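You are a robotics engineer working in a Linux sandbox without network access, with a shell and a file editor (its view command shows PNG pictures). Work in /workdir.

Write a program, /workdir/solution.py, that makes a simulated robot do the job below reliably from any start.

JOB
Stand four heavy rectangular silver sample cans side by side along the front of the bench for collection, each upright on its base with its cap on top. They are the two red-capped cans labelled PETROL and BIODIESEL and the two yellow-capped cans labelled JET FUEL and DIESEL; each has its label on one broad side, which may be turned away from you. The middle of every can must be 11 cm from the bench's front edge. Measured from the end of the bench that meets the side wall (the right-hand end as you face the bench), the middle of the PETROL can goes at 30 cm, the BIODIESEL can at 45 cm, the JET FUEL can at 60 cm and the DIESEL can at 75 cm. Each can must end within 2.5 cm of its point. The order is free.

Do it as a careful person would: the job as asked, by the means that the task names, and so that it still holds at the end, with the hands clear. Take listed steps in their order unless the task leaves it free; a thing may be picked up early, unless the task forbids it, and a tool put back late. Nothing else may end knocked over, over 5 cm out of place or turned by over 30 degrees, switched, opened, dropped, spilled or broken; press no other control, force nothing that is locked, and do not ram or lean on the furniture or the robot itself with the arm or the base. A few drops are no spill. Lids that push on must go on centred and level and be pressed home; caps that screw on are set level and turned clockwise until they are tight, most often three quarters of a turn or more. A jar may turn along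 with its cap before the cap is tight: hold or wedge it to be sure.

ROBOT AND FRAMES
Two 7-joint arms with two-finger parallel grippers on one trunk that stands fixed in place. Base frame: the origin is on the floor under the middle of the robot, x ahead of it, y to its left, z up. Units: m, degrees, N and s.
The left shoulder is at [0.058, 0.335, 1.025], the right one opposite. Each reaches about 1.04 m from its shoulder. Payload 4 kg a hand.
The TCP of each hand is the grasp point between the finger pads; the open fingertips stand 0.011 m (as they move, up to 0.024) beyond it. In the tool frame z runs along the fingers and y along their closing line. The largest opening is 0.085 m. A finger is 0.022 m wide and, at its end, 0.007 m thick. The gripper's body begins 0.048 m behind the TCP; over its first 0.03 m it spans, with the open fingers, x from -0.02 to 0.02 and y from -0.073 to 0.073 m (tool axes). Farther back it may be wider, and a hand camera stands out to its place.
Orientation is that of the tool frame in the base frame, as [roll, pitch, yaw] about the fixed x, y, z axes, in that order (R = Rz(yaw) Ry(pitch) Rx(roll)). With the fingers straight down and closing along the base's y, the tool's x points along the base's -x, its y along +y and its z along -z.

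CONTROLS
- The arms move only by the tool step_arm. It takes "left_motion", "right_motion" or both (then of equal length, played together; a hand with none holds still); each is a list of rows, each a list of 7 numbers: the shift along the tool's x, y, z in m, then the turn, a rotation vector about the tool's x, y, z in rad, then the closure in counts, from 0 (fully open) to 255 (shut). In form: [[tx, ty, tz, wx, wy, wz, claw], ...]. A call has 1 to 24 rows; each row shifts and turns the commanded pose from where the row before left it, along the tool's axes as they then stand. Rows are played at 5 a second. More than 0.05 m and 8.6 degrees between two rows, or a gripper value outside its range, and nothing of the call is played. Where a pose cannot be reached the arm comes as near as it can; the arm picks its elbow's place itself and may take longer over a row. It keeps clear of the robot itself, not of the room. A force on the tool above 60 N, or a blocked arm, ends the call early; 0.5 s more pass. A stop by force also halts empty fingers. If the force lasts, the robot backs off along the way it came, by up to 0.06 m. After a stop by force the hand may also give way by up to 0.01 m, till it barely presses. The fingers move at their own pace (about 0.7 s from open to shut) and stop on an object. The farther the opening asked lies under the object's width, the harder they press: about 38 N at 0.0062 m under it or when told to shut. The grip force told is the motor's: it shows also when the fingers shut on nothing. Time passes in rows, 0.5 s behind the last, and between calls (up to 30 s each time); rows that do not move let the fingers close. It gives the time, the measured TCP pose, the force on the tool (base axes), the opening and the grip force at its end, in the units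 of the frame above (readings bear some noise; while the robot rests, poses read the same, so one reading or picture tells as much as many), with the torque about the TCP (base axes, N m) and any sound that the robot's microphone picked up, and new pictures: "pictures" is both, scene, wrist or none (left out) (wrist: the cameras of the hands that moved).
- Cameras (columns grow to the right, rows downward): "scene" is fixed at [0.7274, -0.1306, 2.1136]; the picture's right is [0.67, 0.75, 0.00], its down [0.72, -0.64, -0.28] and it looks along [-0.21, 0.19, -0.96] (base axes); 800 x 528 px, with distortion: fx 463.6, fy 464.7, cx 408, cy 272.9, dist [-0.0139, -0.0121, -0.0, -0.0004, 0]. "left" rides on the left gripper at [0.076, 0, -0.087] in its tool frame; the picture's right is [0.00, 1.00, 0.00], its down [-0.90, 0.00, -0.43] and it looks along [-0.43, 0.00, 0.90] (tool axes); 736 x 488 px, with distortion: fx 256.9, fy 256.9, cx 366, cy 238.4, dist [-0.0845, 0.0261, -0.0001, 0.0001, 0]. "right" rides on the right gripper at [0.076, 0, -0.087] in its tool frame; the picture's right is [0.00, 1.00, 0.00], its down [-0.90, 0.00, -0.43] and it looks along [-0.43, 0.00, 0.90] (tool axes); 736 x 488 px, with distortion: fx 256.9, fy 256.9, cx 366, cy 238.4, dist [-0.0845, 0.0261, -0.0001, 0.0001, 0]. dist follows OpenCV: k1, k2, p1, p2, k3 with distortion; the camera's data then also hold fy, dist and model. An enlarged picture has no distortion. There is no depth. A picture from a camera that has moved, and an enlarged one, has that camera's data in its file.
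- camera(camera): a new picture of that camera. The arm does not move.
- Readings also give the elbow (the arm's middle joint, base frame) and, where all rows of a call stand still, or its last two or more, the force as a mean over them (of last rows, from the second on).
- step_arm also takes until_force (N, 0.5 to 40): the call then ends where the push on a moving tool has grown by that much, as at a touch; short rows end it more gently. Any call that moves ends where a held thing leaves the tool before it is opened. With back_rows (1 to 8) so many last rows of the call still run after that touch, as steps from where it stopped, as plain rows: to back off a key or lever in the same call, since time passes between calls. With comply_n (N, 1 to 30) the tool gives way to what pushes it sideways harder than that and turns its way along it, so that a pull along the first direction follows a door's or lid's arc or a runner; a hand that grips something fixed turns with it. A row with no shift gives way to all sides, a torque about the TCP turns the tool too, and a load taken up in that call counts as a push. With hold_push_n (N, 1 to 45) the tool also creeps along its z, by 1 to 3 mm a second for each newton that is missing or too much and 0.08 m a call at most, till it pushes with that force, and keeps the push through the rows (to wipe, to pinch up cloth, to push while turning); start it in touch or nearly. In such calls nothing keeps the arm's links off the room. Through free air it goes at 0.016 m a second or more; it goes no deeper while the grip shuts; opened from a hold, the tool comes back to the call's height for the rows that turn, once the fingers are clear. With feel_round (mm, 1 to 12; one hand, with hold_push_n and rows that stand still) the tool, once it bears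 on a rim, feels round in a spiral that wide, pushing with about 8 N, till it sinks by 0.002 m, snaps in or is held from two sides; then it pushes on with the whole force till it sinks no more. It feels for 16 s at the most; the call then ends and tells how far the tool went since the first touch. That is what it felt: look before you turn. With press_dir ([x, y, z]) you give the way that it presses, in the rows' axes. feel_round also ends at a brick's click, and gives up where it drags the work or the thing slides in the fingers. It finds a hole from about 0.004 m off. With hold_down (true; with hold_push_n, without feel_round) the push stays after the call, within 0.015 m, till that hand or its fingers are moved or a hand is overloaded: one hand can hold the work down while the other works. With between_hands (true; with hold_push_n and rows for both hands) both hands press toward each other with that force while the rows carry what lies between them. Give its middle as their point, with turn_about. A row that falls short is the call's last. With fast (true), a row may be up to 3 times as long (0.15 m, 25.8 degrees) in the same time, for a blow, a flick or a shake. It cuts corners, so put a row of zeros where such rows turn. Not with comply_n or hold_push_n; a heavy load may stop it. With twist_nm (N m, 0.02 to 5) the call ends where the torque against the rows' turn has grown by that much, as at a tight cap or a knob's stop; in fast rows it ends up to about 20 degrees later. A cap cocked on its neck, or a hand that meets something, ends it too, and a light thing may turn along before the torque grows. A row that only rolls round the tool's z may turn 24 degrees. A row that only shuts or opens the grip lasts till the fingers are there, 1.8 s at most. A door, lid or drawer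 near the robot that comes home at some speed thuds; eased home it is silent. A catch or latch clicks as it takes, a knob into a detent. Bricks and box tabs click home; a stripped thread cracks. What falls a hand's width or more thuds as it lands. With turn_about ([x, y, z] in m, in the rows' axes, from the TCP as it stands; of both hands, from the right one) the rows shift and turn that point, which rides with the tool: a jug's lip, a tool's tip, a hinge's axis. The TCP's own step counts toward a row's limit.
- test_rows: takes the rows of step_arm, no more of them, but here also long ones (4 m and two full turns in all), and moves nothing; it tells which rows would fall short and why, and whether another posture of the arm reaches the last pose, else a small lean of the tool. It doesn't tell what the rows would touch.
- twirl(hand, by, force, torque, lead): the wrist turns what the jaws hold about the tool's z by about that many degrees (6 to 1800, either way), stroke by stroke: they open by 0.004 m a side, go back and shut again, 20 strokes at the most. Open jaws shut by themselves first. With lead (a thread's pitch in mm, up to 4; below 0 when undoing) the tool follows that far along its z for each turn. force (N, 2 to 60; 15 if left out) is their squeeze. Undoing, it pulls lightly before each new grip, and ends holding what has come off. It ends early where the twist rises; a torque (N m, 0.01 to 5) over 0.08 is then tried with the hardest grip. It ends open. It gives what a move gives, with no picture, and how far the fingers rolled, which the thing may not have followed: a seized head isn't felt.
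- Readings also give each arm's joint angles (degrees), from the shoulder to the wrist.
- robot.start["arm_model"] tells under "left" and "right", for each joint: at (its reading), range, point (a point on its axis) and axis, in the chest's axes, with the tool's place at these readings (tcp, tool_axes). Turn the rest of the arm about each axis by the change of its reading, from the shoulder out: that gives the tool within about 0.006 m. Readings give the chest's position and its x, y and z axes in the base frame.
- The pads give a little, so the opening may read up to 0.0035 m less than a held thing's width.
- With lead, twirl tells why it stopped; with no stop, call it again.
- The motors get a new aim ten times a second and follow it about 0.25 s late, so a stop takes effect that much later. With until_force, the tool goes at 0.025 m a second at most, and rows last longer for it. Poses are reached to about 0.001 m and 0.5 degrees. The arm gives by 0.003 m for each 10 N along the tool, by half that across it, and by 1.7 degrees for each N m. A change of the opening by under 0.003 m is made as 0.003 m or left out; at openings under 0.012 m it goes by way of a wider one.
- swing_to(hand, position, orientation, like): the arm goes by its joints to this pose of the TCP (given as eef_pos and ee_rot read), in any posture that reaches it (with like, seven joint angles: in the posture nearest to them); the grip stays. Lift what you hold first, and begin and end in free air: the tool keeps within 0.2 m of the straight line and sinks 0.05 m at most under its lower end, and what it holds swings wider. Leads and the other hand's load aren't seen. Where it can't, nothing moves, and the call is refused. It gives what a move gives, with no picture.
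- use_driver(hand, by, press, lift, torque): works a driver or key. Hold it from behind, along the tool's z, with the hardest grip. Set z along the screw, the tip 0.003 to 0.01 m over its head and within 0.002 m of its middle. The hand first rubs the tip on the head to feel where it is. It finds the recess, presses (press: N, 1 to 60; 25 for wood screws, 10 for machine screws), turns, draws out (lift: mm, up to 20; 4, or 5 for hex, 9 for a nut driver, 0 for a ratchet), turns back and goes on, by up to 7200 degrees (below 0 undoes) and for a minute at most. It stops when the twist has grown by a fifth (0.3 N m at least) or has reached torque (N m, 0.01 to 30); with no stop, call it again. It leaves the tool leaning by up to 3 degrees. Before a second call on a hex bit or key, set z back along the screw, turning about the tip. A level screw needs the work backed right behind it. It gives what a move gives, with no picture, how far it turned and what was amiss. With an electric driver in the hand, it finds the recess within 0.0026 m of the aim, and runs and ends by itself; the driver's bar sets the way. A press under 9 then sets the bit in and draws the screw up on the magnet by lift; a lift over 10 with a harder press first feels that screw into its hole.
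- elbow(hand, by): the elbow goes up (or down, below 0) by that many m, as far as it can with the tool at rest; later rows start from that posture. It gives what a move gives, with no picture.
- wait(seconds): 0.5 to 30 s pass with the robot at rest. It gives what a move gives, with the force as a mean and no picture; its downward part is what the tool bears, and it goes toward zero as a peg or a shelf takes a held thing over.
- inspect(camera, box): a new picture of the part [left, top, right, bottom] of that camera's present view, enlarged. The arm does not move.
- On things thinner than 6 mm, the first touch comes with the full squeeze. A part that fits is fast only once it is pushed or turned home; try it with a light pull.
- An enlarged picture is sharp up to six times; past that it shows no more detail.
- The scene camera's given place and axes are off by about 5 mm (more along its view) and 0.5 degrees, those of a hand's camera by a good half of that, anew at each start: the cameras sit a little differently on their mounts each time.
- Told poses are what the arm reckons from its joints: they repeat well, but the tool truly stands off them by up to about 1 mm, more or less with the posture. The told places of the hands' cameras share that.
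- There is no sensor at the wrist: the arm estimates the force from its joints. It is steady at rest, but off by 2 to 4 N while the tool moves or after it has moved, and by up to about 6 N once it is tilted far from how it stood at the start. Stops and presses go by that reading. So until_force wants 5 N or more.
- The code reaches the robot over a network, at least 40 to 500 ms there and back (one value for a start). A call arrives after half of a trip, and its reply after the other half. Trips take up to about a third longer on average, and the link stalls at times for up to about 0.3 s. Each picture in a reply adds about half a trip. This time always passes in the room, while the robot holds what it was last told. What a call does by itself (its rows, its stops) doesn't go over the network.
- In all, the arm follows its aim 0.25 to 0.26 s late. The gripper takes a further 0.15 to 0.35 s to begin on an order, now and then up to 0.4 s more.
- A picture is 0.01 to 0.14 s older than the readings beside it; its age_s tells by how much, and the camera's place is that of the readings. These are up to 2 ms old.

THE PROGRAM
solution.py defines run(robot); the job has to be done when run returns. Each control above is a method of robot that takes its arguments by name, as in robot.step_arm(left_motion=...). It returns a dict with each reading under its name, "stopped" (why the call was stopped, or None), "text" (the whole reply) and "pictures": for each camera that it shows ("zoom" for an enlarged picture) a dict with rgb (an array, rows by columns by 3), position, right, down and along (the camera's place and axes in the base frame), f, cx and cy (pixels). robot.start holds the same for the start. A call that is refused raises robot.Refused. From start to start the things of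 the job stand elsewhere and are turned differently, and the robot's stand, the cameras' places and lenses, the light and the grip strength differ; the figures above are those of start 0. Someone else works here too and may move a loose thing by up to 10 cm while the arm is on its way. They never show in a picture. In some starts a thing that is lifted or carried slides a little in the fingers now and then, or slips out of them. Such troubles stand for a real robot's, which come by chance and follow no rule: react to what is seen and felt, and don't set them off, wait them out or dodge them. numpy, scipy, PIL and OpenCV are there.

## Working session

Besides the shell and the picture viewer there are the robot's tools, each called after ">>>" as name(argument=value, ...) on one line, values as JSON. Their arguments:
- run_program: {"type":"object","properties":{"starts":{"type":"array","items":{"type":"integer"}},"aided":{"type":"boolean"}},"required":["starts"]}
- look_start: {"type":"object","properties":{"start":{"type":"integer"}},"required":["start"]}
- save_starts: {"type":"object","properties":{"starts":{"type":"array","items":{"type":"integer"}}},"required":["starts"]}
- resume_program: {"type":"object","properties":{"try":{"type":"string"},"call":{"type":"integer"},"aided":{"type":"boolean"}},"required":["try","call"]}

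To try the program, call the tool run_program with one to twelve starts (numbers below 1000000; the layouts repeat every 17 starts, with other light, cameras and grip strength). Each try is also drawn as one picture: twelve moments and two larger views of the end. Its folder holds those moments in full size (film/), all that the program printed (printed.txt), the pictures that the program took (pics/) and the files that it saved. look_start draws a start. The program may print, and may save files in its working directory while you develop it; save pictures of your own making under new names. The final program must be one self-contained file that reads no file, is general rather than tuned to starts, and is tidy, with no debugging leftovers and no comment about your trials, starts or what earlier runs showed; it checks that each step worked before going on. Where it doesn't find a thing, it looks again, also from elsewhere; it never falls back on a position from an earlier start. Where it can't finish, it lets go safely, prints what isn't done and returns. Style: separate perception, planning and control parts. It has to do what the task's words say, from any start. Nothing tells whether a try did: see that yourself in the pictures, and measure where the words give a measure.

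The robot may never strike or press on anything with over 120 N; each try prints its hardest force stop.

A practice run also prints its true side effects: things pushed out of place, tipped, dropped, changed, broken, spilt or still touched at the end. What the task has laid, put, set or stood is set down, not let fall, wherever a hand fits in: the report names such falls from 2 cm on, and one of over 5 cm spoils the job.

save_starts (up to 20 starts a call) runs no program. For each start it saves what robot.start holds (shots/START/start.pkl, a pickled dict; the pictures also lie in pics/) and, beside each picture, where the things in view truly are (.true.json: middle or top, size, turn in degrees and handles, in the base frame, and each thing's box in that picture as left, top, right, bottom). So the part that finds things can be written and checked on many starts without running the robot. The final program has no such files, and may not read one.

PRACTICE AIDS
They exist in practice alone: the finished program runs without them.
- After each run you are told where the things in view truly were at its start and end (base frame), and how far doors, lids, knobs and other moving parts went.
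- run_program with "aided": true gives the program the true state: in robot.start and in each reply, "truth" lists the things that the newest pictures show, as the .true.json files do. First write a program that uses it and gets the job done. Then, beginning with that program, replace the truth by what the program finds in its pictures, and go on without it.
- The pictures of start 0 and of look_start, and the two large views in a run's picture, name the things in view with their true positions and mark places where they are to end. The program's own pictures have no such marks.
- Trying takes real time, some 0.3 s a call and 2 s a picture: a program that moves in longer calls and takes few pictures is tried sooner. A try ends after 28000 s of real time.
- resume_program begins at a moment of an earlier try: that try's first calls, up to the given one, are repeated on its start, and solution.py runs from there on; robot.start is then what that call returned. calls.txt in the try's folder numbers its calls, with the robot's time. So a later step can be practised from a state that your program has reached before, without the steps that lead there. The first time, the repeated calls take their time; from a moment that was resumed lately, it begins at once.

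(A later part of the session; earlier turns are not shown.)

```bash
cd /workdir; ls; ls runs | tail -20; cat runs/011_start38/log.txt | head -200
```

```text
dev
pics
runs
shots
solution.py
start0
007_start9
008_start12
008_start13
008_start14
008_start15
008_start16
008_start21
008_start25
008_start26
008_start32
008_start40
009_start1
009_start4
010_start0
011_start18
011_start33
011_start38
011_start42
011_start45
011_start48
  1 1.4 step_arm l rows3 [0.3291, 0.554, 1.2749] [179.9, 0.0, 180.0] F[0.7, -0.2, -0.8] w0.0852/0.0 q[-16, 10, 34, 54, -6, 118, -134] []  
  2 9.2 swing_to l rows0 [0.4002, 0.3302, 1.3703] [179.6, -45.1, 0.6] F[1.0, -0.6, -0.7] w0.0852/0.0 q[1, -20, 1, 78, 0, 77, 0] []  
  3 10.4 step_arm r rows2 [0.3506, -0.1358, 1.276] [179.9, 0.1, 179.9] F[0.9, 1.3, -1.3] w0.0852/0.1 q[30, 10, -4, 52, 1, 118, 146] []  
  4 18.8 swing_to r rows0 [0.4002, -0.3299, 1.3699] [179.7, -44.9, 0.3] F[-1.7, 1.9, 0.0] w0.0852/0.0 q[-2, -20, 0, 77, -1, 78, 1] []  
  5 20.4 step_arm  ['right', 'left']  
  6 24.0 step_arm  ['right', 'left']  
  7 28.0 step_arm  ['right', 'left']  
  8 31.8 step_arm  ['scene']  
  9 40.6 step_arm  []  
  10 None inspect  ['zoom']  
  11 45.4 step_arm  []  
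  12 None inspect  ['zoom']  
  13 49.9 step_arm  []  
LOOK True bench [ 0.4486 -0.6008] 0.00 stray 0.0
    BIODIESEL red [ 0.7106 -0.0506] -92 miss 0.182
    PETROL red [ 0.5535 -0.2166] -175 miss 0.084
    JET FUEL yellow [ 0.5761 -0.0317] -120 miss 0.035
    DIESEL yellow [0.5563 0.3224] -70 miss 0.173
    things [array([0.8589, 0.2612]), array([ 0.7006, -0.2673]), array([0.8623, 0.5207])]
  14 52.0 swing_to l rows0 [0.4005, 0.3301, 1.3702] [180.0, -45.1, 0.0] F[-1.0, -0.3, -0.3] w0.0852/0.1 q[-1, -20, 0, 78, 0, 77, 1] []  
  15 54.0 swing_to r rows0 [0.4002, -0.3298, 1.37] [-179.9, -44.8, -0.2] F[-0.6, 0.1, 0.0] w0.0852/0.1 q[1, -20, 1, 77, 0, 78, 0] []  
MOVE PETROL right body az5>5 t30 len0.08 tight0.042 gain1.61 end [ 0.5586 -0.3008 -3.0473]
  16 65.4 step_arm r rows7 [0.4984, -0.2219, 1.2277] [179.8, -30.3, 5.7] F[-1.0, 0.3, -0.3] w0.0852/0.1 q[2, -1, -15, 82, 6, 70, -12] ['scene', 'right']  
      truth [([0.557, 0.322, 1.092], -70, 0), ([0.554, -0.218, 1.092], -175, 0), ([0.577, -0.033, 1.092], -120, 0), ([0.711, -0.052, 1.092], -92, 0)]
  ok look_closely [ 0.5537 -0.218 ] -175.0
  17 70.9 step_arm r rows6 [0.5417, -0.2189, 1.1528] [-179.7, -30.1, 4.9] F[-1.8, -0.3, 0.0] w0.0852/0.1 q[2, 4, -15, 90, 8, 56, -15] ['scene', 'right']  
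      truth [([0.557, 0.322, 1.092], -70, 0), ([0.554, -0.218, 1.092], -175, 0), ([0.577, -0.033, 1.092], -120, 0), ([0.711, -0.052, 1.092], -92, 0)]
  ok reach_down [ 0.5537 -0.218 ] -175.0
  18 73.1 wait r rows0 [0.5415, -0.2196, 1.1534] [-179.7, -30.1, 4.9] F[-1.5, -0.2, 0.1] w0.0852/0.1 q[2, 4, -15, 90, 8, 56, -15] []  
  19 75.0 step_arm r rows1 [0.5411, -0.2196, 1.1525] [-179.9, -29.7, 5.0] F[-1.3, 0.3, 0.6] w0.0699/41.7 q[2, 4, -15, 90, 8, 57, -15] []  
  20 76.7 step_arm r rows4 [0.5418, -0.2198, 1.1696] [-179.9, -29.5, 5.0] F[0.0, 0.6, -10.1] w0.0699/41.7 q[2, 5, -15, 87, 8, 60, -14] []  
  21 78.0 wait r rows0 [0.5418, -0.2198, 1.1696] [-179.9, -29.5, 5.0] F[0.0, 0.6, -10.1] w0.0699/42.0 q[2, 4, -15, 87, 8, 60, -14] []  
  ok pick_up [ 0.5537 -0.218 ] -175.0
  22 82.2 step_arm r rows8 [0.5464, -0.3016, 1.1666] [180.0, -30.2, 5.1] F[-1.0, 1.0, -9.5] w0.0699/41.9 q[-6, 3, -9, 89, -1, 58, 3] ['scene']  
      truth [([0.557, 0.322, 1.092], -70, 0), ([0.56, -0.3, 1.107], -175, 0), ([0.577, -0.033, 1.092], -120, 0), ([0.711, -0.052, 1.092], -92, 0)]
  23 83.7 wait r rows0 [0.5461, -0.302, 1.1668] [180.0, -30.2, 5.2] F[-1.3, 1.0, -9.4] w0.0699/41.7 q[-6, 3, -9, 89, -1, 58, 3] []  
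  ok carry [ 0.5584 -0.3005] -174.9
  24 85.0 wait r rows0 [0.5461, -0.302, 1.1668] [180.0, -30.2, 5.2] F[-1.1, 1.1, -9.2] w0.0699/41.6 q[-6, 3, -9, 89, -1, 58, 3] []  
  25 87.2 step_arm r rows6 [0.5457, -0.3016, 1.1526] [-179.9, -30.0, 5.2] F[-1.5, 0.3, -9.7] w0.0699/41.6 q[-6, 3, -9, 92, -1, 56, 3] [] stopped in row 6 (right hand): the force on the tool changed by as much as was asked; the  
  26 89.6 step_arm r rows1 [0.5459, -0.3016, 1.1527] [-179.9, -30.5, 5.1] F[-0.7, 0.0, -0.8] w0.0852/0.1 q[-6, 2, -9, 92, -1, 55, 3] []  
  27 91.6 step_arm r rows6 [0.503, -0.3055, 1.227] [-179.9, -30.5, 5.1] F[0.0, 1.4, -0.5] w0.0852/0.0 q[-7, -3, -8, 84, -3, 68, 4] []  
  28 93.6 step_arm r rows6 [0.4006, -0.3304, 1.3698] [179.8, -44.7, 0.2] F[-0.8, 2.1, -1.3] w0.0852/0.0 q[-9, -20, -3, 77, -5, 78, 5] []  
  29 95.1 swing_to r rows0 [0.3996, -0.3299, 1.37] [179.8, -44.8, 0.3] F[-1.8, 1.8, -0.8] w0.0852/0.1 q[0, -20, 0, 77, 0, 78, 0] []  
  30 97.5 step_arm  ['right', 'left']  
  31 101.0 step_arm  ['right', 'left']  
  32 105.1 step_arm  ['right', 'left']  
  33 108.2 step_arm  ['scene']  
LOOK True bench [ 0.4486 -0.6008] 0.00 stray 0.0
    BIODIESEL red [ 0.7104 -0.051 ] -92 miss 0.182
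    PETROL red [ 0.5595 -0.2999] -175 miss 0.001
    JET FUEL yellow [ 0.576  -0.0318] -120 miss 0.036
    DIESEL yellow [0.5565 0.3224] -70 miss 0.173
    things [array([0.8563, 0.2608]), array([ 0.6995, -0.2672]), array([0.8605, 0.5204])]
  34 114.4 swing_to l rows0 [0.4004, 0.3298, 1.3698] [179.8, -45.0, 0.1] F[-0.2, 0.4, 0.3] w0.0852/0.0 q[-1, -20, 0, 78, -1, 77, 1] []  
  35 116.3 swing_to r rows0 [0.4001, -0.3293, 1.3697] [-179.9, -45.0, -0.2] F[-1.6, 0.4, -0.4] w0.0852/0.1 q[0, -20, 0, 78, 0, 77, 0] []  
MOVE JET FUEL right body az60>90 t40 len0.04 tight0.043 gain1.33 end [ 0.5586 -0.0008 -1.5659]
  36 128.1 step_arm r rows13 [0.538, -0.0977, 1.2286] [-179.7, -40.1, 60.1] F[2.3, 1.9, -2.7] w0.0852/0.1 q[20, 10, 15, 76, -36, 72, 58] ['scene', 'right']  
      truth [([0.557, 0.322, 1.092], -70, 0), ([0.559, -0.3, 1.092], -175, 0), ([0.577, -0.033, 1.092], -120, 0), ([0.711, -0.052, 1.092], -92, 0)]
  ok look_closely [ 0.5767 -0.0324] -120.0
  37 133.9 step_arm r rows6 [0.5707, -0.043, 1.1534] [179.8, -39.8, 60.5] F[2.8, 1.9, -0.3] w0.0852/0.1 q[24, 16, 12, 81, -37, 59, 60] ['scene', 'right']  
      truth [([0.557, 0.322, 1.092], -70, 0), ([0.559, -0.3, 1.092], -175, 0), ([0.577, -0.033, 1.092], -120, 0), ([0.711, -0.052, 1.092], -92, 0)]
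  ok reach_down [ 0.5767 -0.0324] -120.0
  38 136.0 wait r rows0 [0.5707, -0.0434, 1.1538] [179.7, -39.8, 60.5] F[2.8, 2.0, -0.3] w0.0852/0.1 q[24, 16, 12, 81, -37, 59, 60] []  
  39 138.1 step_arm r rows1 [0.5707, -0.0438, 1.1542] [179.7, -39.8, 60.4] F[2.9, 1.3, 0.4] w0.0699/41.3 q[24, 16, 12, 81, -37, 59, 60] []  
  40 139.7 step_arm r rows4 [0.5707, -0.0445, 1.1705] [179.7, -39.6, 60.4] F[2.4, 0.3, -11.0] w0.0699/41.7 q[24, 16, 12, 78, -36, 62, 58] []  
  41 141.0 wait r rows0 [0.5707, -0.0441, 1.1703] [179.7, -39.6, 60.4] F[2.0, 0.5, -10.7] w0.0699/41.1 q[24, 16, 12, 78, -36, 61, 58] []  
  ok pick_up [ 0.5767 -0.0324] -120.0
  42 144.3 step_arm r rows8 [0.5591, -0.0117, 1.1678] [179.9, -40.5, 90.4] F[3.5, 2.3, -11.8] w0.0699/42.1 q[17, 28, 7, 61, -43, 84, 81] ['scene']  
      truth [([0.557, 0.322, 1.092], -70, 0), ([0.559, -0.3, 1.092], -175, 0), ([0.559, 0.001, 1.106], -90, 1), ([0.711, -0.052, 1.092], -92, 0)]
  43 145.8 wait r rows0 [0.559, -0.012, 1.168] [179.8, -40.4, 90.3] F[4.0, 1.7, -11.8] w0.0699/41.5 q[17, 28, 7, 61, -43, 84, 81] []  
  ok carry [0.559  0.0003] -89.7
  44 147.2 wait r rows0 [0.559, -0.012, 1.168] [179.8, -40.4, 90.3] F[4.1, 1.6, -11.8] w0.0699/41.5 q[17, 28, 7, 61, -43, 84, 81] []  
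  45 149.4 step_arm r rows6 [0.5591, -0.0119, 1.1543] [179.9, -40.1, 90.2] F[2.5, 1.0, -7.2] w0.0699/41.9 q[17, 28, 6, 63, -43, 82, 82] [] stopped in row 6 (right hand): the force on the tool changed by as much as was asked; the  
  46 151.4 step_arm r rows1 [0.5593, -0.012, 1.1546] [179.9, -40.1, 90.2] F[3.4, 1.6, -1.7] w0.0852/0.0 q[17, 28, 6, 63, -43, 82, 82] []  
  47 153.7 step_arm r rows7 [0.5592, -0.0746, 1.2277] [179.9, -40.1, 90.1] F[2.9, 0.6, -2.8] w0.0852/0.0 q[10, 28, 7, 50, -43, 97, 79] []  
  48 158.6 step_arm r rows17 [0.4009, -0.3297, 1.3689] [-179.9, -45.1, 0.0] F[-1.1, 1.0, 0.3] w0.0852/0.1 q[-13, -20, -5, 78, -7, 77, 6] []  
  49 160.2 swing_to r rows0 [0.4007, -0.3298, 1.3693] [-179.9, -45.2, 0.0] F[-1.2, 0.6, 0.4] w0.0852/0.0 q[-2, -20, 0, 78, -1, 77, 1] []  
  50 161.8 step_arm  ['right', 'left']  
  51 165.4 step_arm  ['right', 'left']  
  52 169.1 step_arm  ['right', 'left']  
  53 172.2 step_arm  ['scene']  
LOOK True bench [ 0.4486 -0.6008] 0.00 stray 0.0
    BIODIESEL red [ 0.7105 -0.051 ] -92 miss 0.182
    PETROL red [ 0.5595 -0.2999] -175 miss 0.001
    JET FUEL yellow [0.5594 0.0012] -90 miss 0.002
    DIESEL yellow [0.5565 0.3223] -70 miss 0.173
    things [array([0.8568, 0.2604]), array([ 0.6983, -0.2652]), array([0.8607, 0.5202])]
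  54 178.3 swing_to l rows0 [0.4005, 0.3302, 1.3698] [-179.9, -45.0, -0.3] F[-0.6, 0.5, -0.5] w0.0852/0.1 q[-1, -20, 0, 78, -1, 77, 1] []  
  55 180.2 swing_to r rows0 [0.4004, -0.3303, 1.3697] [179.9, -44.9, 0.2] F[-0.7, 0.4, -0.9] w0.0852/0.0 q[0, -20, 0, 78, 0, 78, 0] []  
MOVE DIESEL left cap(0) az20>-0 t35 len0.17 tight0.027 gain0.87 end [ 0.5586  0.1492 -1.5762]
  56 188.3 step_arm l rows6 [0.5102, 0.2799, 1.2634] [-179.8, -34.9, 19.9] F[-0.8, 0.0, -0.4] w0.0852/0.0 q[-10, 1, -32, 76, 24, 77, -42] ['scene', 'left']  
      truth [([0.557, 0.322, 1.092], -70, 0), ([0.559, -0.3, 1.092], -175, 0), ([0.56, 0.001, 1.092], -90, 0), ([0.711, -0.052, 1.092], -92, 0)]
  ok look_closely [0.5568 0.3212] -70.2
  57 193.9 step_arm l rows6 [0.5609, 0.2959, 1.1878] [179.6, -35.0, 19.8] F[0.6, -0.5, 0.7] w0.0852/0.1 q[-11, 6, -29, 86, 26, 63, -44] ['scene', 'left']  
      truth [([0.557, 0.322, 1.092], -70, 0), ([0.559, -0.3, 1.092], -175, 0), ([0.56, 0.001, 1.092], -90, 0), ([0.711, -0.052, 1.092], -92, 0)]
  ok reach_down [0.5568 0.3212] -70.2
  58 195.9 wait l rows0 [0.5607, 0.2957, 1.1879] [179.6, -35.0, 19.8] F[0.5, -0.5, 0.8] w0.0852/0.0 q[-11, 6, -29, 86, 26, 62, -44] []  
  59 197.7 step_arm l rows1 [0.5599, 0.2961, 1.1901] [179.7, -35.3, 19.9] F[-2.2, 1.5, 3.4] w0.0339/41.9 q[-11, 6, -29, 85, 26, 63, -44] []  
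  60 199.4 step_arm l rows4 [0.5605, 0.295, 1.205] [179.4, -35.1, 19.9] F[1.2, 0.3, -10.8] w0.0339/41.7 q[-11, 6, -29, 82, 25, 65, -43] []  
  61 200.7 wait l rows0 [0.5608, 0.2953, 1.2049] [179.4, -35.1, 20.0] F[1.0, 0.7, -10.9] w0.0339/42.0 q[-11, 6, -29, 82, 25, 65, -43] []  
  ok pick_up [0.5568 0.3212] -70.2
  62 207.8 step_arm l rows18 [0.5507, 0.1574, 1.2009] [-179.9, -35.0, -0.5] F[0.7, 0.4, -10.4] w0.0339/41.7 q[-5, 9, -40, 81, 26, 64, -39] ['scene']  
      truth [([0.557, 0.183, 1.103], -90, 0), ([0.559, -0.3, 1.092], -175, 0), ([0.56, 0.001, 1.092], -90, 0), ([0.711, -0.052, 1.092], -92, 0)]
  63 209.3 wait l rows0 [0.5507, 0.1575, 1.2012] [-179.9, -35.0, -0.4] F[0.5, 0.5, -10.4] w0.0339/42.3 q[-5, 8, -40, 81, 26, 64, -38] []  
  64 211.8 step_arm l rows3 [0.5533, 0.124, 1.2022] [-179.9, -35.0, -0.4] F[0.3, 0.9, -9.9] w0.0339/41.5 q[2, 12, -40, 78, 31, 67, -44] ['scene']  
      truth [([0.559, 0.15, 1.105], -90, 0), ([0.559, -0.3, 1.092], -175, 0), ([0.56, 0.001, 1.092], -90, 0), ([0.711, -0.052, 1.092], -92, 0)]
  65 213.3 wait l rows0 [0.5532, 0.124, 1.2022] [-179.9, -35.0, -0.4] F[-0.2, 1.0, -9.9] w0.0339/42.2 q[2, 12, -40, 78, 31, 67, -44] []  
  ok carry [0.5586 0.149 ] -90.3
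  66 214.6 wait l rows0 [0.5532, 0.124, 1.2022] [-179.9, -35.0, -0.4] F[-0.2, 1.0, -9.9] w0.0339/41.9 q[2, 12, -40, 78, 31, 67, -44] []  
  67 216.6 step_arm l rows6 [0.5536, 0.1241, 1.1902] [-179.9, -35.1, -0.5] F[0.4, 1.0, -8.6] w0.0339/41.4 q[2, 12, -40, 80, 32, 65, -46] [] stopped in row 6 (left hand): the force on the tool changed by as much as was asked; the c 
  68 218.6 step_arm l rows1 [0.5532, 0.124, 1.1904] [-180.0, -34.8, -0.4] F[-0.2, 0.4, -1.1] w0.0852/0.1 q[2, 12, -40, 80, 31, 65, -45] []  
  69 221.4 step_arm l rows6 [0.5022, 0.1246, 1.2616] [-180.0, -34.8, -0.4] F[1.8, 0.1, -0.2] w0.0852/0.1 q[3, 6, -40, 72, 27, 77, -41] []  
  70 223.8 step_arm l rows8 [0.3991, 0.3293, 1.371] [179.8, -45.3, 0.2] F[-0.9, -0.4, 0.5] w0.0852/0.0 q[0, -20, 0, 78, 0, 77, 0] []  
  71 225.6 step_arm  ['right', 'left']  
  72 229.1 step_arm  ['right', 'left']  
  73 233.5 step_arm  ['right', 'left']  
  74 236.0 step_arm  ['scene']  
LOOK True bench [ 0.4486 -0.6008] 0.00 stray 0.0
    BIODIESEL red [ 0.7102 -0.0509] -91 miss 0.182
    PETROL red [ 0.5597 -0.2998] -175 miss 0.001
    DIESEL yellow [0.5595 0.0994] 90 miss 0.050
    JET FUEL yellow [0.5594 0.0012] -90 miss 0.002
    things [array([0.8571, 0.2608]), array([ 0.6987, -0.2655]), array([0.8633, 0.5199])]
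  75 242.6 swing_to l rows0 [0.4002, 0.3302, 1.3697] [-180.0, -44.9, 0.1] F[-0.1, -0.2, 0.7] w0.0852/0.2 q[-1, -20, 0, 77, 0, 78, 0] []  
  76 244.4 swing_to r rows0 [0.4, -0.3296, 1.3695] [-179.9, -44.8, -0.3] F[-1.3, 0.3, -0.6] w0.0852/0.0 q[0, -20, 0, 78, 0, 78, 0] []  
MOVE BIODIESEL left cap(0) az-1>-1 t55 len0.19 tight0.029 gain0.87 end [ 0.5586 -0.1508 -1.5949]
  77 253.5 step_arm l rows14 [0.638, -0.0755, 1.261] [179.9, -55.1, -1.4] F[0.4, -1.3, -0.9] w0.0852/0.1 q[33, 33, -40, 52, 70, 75, -65] ['scene', 'left']  
      truth [([0.56, 0.149, 1.092], -90, 0), ([0.559, -0.3, 1.092], -175, 0), ([0.56, 0.001, 1.092], -90, 0), ([0.711, -0.052, 1.092], -92, 0)]
  ok look_closely [ 0.7097 -0.0523] -91.9
  78 260.2 step_arm l rows6 [0.7008, -0.0771, 1.1857] [179.9, -55.1, -1.9] F[0.1, -0.1, 0.2] w0.0852/0.0 q[29, 40, -39, 55, 73, 65, -69] ['scene', 'left']  
      truth [([0.56, 0.149, 1.092], -90, 0), ([0.559, -0.3, 1.092], -175, 0), ([0.56, 0.001, 1.092], -90, 0), ([0.711, -0.052, 1.092], -92, 0)]
  ok reach_down [ 0.7097 -0.0523] -91.9
  79 262.4 wait l rows0 [0.7009, -0.0769, 1.1856] [179.9, -55.1, -1.9] F[0.2, -0.1, 0.2] w0.0852/0.0 q[29, 40, -39, 55, 73, 65, -69] []  
  80 264.2 step_arm l rows1 [0.7006, -0.0768, 1.187] [179.9, -55.2, -1.8] F[-2.1, 0.2, 0.8] w0.0339/41.6 q[29, 40, -39, 55, 74, 65, -69] []  
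  81 266.8 step_arm l rows4 [0.7021, -0.077, 1.2019] [179.9, -54.8, -1.9] F[-0.4, 0.3, -11.7] w0.0339/42.1 q[30, 40, -39, 52, 72, 67, -66] []  
  82 268.1 wait l rows0 [0.7019, -0.077, 1.2023] [179.9, -54.8, -1.9] F[-0.5, 0.5, -11.6] w0.0339/41.8 q[30, 40, -39, 52, 72, 67, -66] []  
  ok pick_up [ 0.7097 -0.0523] -91.9
  83 277.4 step_arm l rows13 [0.5494, -0.176, 1.1983] [-179.7, -55.0, -1.7] F[-0.5, -0.7, -10.0] w0.0339/41.8 q[49, 39, -38, 54, 76, 81, -79] ['scene']  
      truth [([0.56, 0.149, 1.092], -90, 0), ([0.559, -0.3, 1.092], -175, 0), ([0.56, 0.001, 1.092], -90, 0), ([0.559, -0.151, 1.104], -91, 0)]
  84 278.9 wait l rows0 [0.5496, -0.1759, 1.1983] [-179.8, -55.0, -1.7] F[-0.6, -0.7, -10.1] w0.0339/42.0 q[49, 39, -38, 54, 76, 81, -79] []  
  ok carry [ 0.5574 -0.1512] -91.5
  85 280.2 wait l rows0 [0.5496, -0.1759, 1.1983] [-179.8, -55.0, -1.7] F[-0.5, -0.7, -10.1] w0.0339/42.1 q[49, 39, -38, 54, 76, 81, -79] []  
  86 282.4 step_arm l rows6 [0.5499, -0.1758, 1.187] [-179.9, -55.2, -1.5] F[-0.4, 0.4, -6.9] w0.0339/42.3 q[48, 39, -37, 56, 76, 80, -81] [] stopped in row 6 (left hand): the force on the tool changed by as much as was asked; the c 
  87 285.2 step_arm l rows1 [0.5501, -0.1756, 1.1859] [-179.4, -55.2, -1.8] F[0.5, 0.1, 0.1] w0.0852/0.0 q[49, 39, -37, 56, 76, 80, -81] []  
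  88 287.4 step_arm l rows7 [0.488, -0.1732, 1.2605] [-179.4, -55.2, -1.9] F[0.9, -0.2, -1.5] w0.0852/0.0 q[56, 35, -36, 48, 75, 90, -75] []  
  89 291.2 step_arm l rows15 [0.3991, 0.3309, 1.3671] [179.5, -45.2, -0.1] F[0.4, -0.6, -1.3] w0.0852/0.2 q[21, -21, 9, 79, 11, 78, -9] []  
  90 293.2 swing_to l rows0 [0.4003, 0.3303, 1.37] [179.7, -45.2, 0.0] F[-0.1, 0.0, -2.4] w0.0852/0.0 q[1, -20, 1, 78, 0, 77, 0] []  
  91 295.6 step_arm  ['right', 'left']  
  92 299.4 step_arm  ['right', 'left']  
  93 302.9 step_arm  ['right', 'left']  
  94 306.0 step_arm  ['scene']  
LOOK True bench [ 0.4486 -0.6008] 0.00 stray 0.0
    PETROL red [ 0.5594 -0.3001] -175 miss 0.001
    BIODIESEL red [ 0.5589 -0.1503] -91 miss 0.001
    DIESEL yellow [0.5595 0.0992] 90 miss 0.050
    JET FUEL yellow [0.5593 0.001 ] -90 miss 0.002
    things [array([0.8549, 0.2612]), array([ 0.7017, -0.2641]), array([0.8625, 0.5207])]
  95 313.2 swing_to l rows0 [0.3998, 0.3292, 1.3701] [-179.8, -45.0, 0.0] F[-0.5, 0.4, -1.7] w0.0852/0.0 q[-2, -20, -1, 78, -1, 78, 1] []  
  96 315.1 swing_to r rows0 [0.4011, -0.3301, 1.3699] [179.9, -44.9, 0.1] F[-0.7, 1.5, -0.3] w0.0852/0.0 q[0, -20, 0, 78, 0, 78, 0] []  
MOVE DIESEL left cap(0) az-0>-0 t35 len0.05 tight-0.012 gain-0.10 end [0.5586 0.1492 1.5699]
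  97 321.7 step_arm l rows8 [0.5007, 0.1242, 1.2631] [-180.0, -35.2, -0.2] F[1.1, 0.7, -0.5] w0.0852/0.1 q[0, 6, -44, 72, 28, 77, -42] ['scene', 'left']  
      truth [([0.56, 0.149, 1.092], -90, 0), ([0.559, -0.3, 1.092], -175, 0), ([0.56, 0.001, 1.092], -90, 0), ([0.559, -0.151, 1.092], -91, 0)]
  ok look_closely [0.5601 0.0985] 89.8
  98 327.4 step_arm l rows6 [0.555, 0.123, 1.1881] [179.7, -34.8, 0.0] F[-0.4, 0.7, -1.2] w0.0852/0.2 q[1, 12, -41, 80, 32, 65, -46] ['scene', 'left']  
      truth [([0.56, 0.149, 1.092], -90, 0), ([0.559, -0.3, 1.092], -175, 0), ([0.56, 0.001, 1.092], -90, 0), ([0.559, -0.151, 1.092], -91, 0)]
  ok reach_down [0.5601 0.0985] 89.8
  99 329.6 wait l rows0 [0.5549, 0.1232, 1.1883] [179.7, -34.8, 0.0] F[-0.3, 0.7, -1.2] w0.0852/0.1 q[1, 12, -41, 80, 32, 65, -46] []  
  100 331.5 step_arm l rows1 [0.5547, 0.1235, 1.1899] [179.9, -35.0, 0.0] F[-2.1, 1.7, 3.3] w0.0339/42.3 q[1, 12, -41, 80, 32, 65, -46] []  
  101 333.3 step_arm l rows4 [0.5552, 0.1238, 1.2053] [179.7, -34.8, 0.1] F[-0.6, 0.2, -10.6] w0.0339/41.8 q[1, 12, -41, 77, 32, 68, -45] []  
  102 334.7 wait l rows0 [0.5552, 0.1233, 1.2055] [179.7, -34.8, 0.1] F[0.1, -1.1, -10.8] w0.0339/41.7 q[1, 12, -41, 76, 32, 68, -45] []  
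  ok pick_up [0.5601 0.0985] 89.8
  103 337.6 step_arm l rows5 [0.5542, 0.1743, 1.2014] [-179.7, -35.1, -0.3] F[-0.6, 1.0, -12.1] w0.0339/41.8 q[-7, 8, -39, 82, 25, 63, -36] ['scene']  
      truth [([0.56, 0.2, 1.104], -90, 0), ([0.559, -0.3, 1.092], -175, 0), ([0.56, 0.001, 1.092], -90, 0), ([0.559, -0.151, 1.092], -91, 0)]
  104 339.1 wait l rows0 [0.5541, 0.1739, 1.2017] [-179.8, -35.1, -0.3] F[-0.6, 1.0, -11.1] w0.0339/41.8 q[-7, 8, -39, 82, 25, 63, -36] []  
  ok carry [0.5593 0.1493] 89.9
  105 340.4 wait l rows0 [0.5541, 0.1739, 1.2018] [-179.8, -35.1, -0.3] F[-0.6, 1.0, -11.1] w0.0339/41.9 q[-7, 8, -39, 82, 25, 63, -36] []  
  106 342.5 step_arm l rows6 [0.5533, 0.1735, 1.1901] [-179.8, -35.2, -0.3] F[-0.3, 0.5, -8.2] w0.0339/41.8 q[-7, 8, -39, 84, 25, 61, -37] [] stopped in row 6 (left hand): the force on the tool changed by as much as was asked; the c 
  107 344.3 step_arm l rows1 [0.5535, 0.1738, 1.1906] [-179.8, -35.2, -0.2] F[0.2, 0.1, -1.1] w0.0849/0.0 q[-7, 8, -39, 84, 25, 61, -37] []  
  108 346.3 step_arm l rows6 [0.5033, 0.174, 1.2636] [-179.8, -35.2, -0.2] F[-0.2, 0.6, -0.8] w0.0849/0.0 q[-8, 2, -39, 76, 19, 73, -32] []  
  109 349.3 step_arm l rows7 [0.4011, 0.3305, 1.3687] [179.8, -44.9, 0.1] F[-0.4, -0.5, -1.0] w0.0849/0.1 q[-7, -20, -2, 78, -4, 78, 4] []  
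  110 350.7 swing_to l rows0 [0.4001, 0.3292, 1.3702] [179.8, -44.9, 0.1] F[-0.3, -0.4, -0.6] w0.0849/0.1 q[0, -20, 0, 78, 0, 78, 0] []  
  111 353.1 step_arm  ['right', 'left']  
  112 356.6 step_arm  ['right', 'left']  
  113 360.5 step_arm  ['right', 'left']  
  114 362.9 step_arm  ['scene']  
LOOK True bench [ 0.4486 -0.6008] 0.00 stray 0.0
    PETROL red [ 0.5594 -0.2997] -175 miss 0.001
    BIODIESEL red [ 0.5591 -0.15  ] -91 miss 0.001
    JET FUEL yellow [0.5594 0.0013] -90 miss 0.002
    DIESEL yellow [0.559  0.1993] -90 miss 0.050
    things [array([0.8554, 0.2618]), array([ 0.7015, -0.2642]), array([0.8607, 0.5204])]
  115 370.4 swing_to l rows0 [0.3999, 0.3301, 1.37] [-179.7, -45.1, -0.2] F[-0.2, 0.0, -0.4] w0.0849/0.1 q[-1, -20, 0, 78, 0, 77, 1] []  
  116 373.0 swing_to r rows0 [0.4002, -0.3296, 1.3703] [179.9, -45.2, -0.1] F[0.2, 1.3, -0.2] w0.0852/0.1 q[0, -20, 0, 78, 0, 77, 0] []  
MOVE DIESEL right body az90>90 t40 len0.05 tight0.024 gain0.88 end [ 0.5586  0.1492 -1.575 ]
  117 381.2 step_arm r rows17 [0.5566, 0.1253, 1.228] [-179.8, -40.0, 89.8] F[5.2, 1.1, -3.5] w0.0852/0.1 q[27, 39, -2, 29, -34, 90, 56] ['scene', 'right']  
      truth [([0.559, 0.199, 1.092], -90, 0), ([0.559, -0.3, 1.092], -175, 0), ([0.56, 0.001, 1.092], -90, 0), ([0.559, -0.151, 1.092], -91, 0)]
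  ok look_closely [0.5588 0.1994] -89.8
  118 387.2 step_arm r rows6 [0.5589, 0.1862, 1.154] [-179.8, -40.0, 90.3] F[4.1, 1.0, -1.0] w0.0852/0.1 q[32, 42, -2, 38, -32, 78, 58] ['scene', 'right']  
      truth [([0.559, 0.199, 1.092], -90, 0), ([0.559, -0.3, 1.092], -175, 0), ([0.56, 0.001, 1.092], -90, 0), ([0.559, -0.151, 1.092], -91, 0)]
  ok reach_down [0.5588 0.1994] -89.8
```

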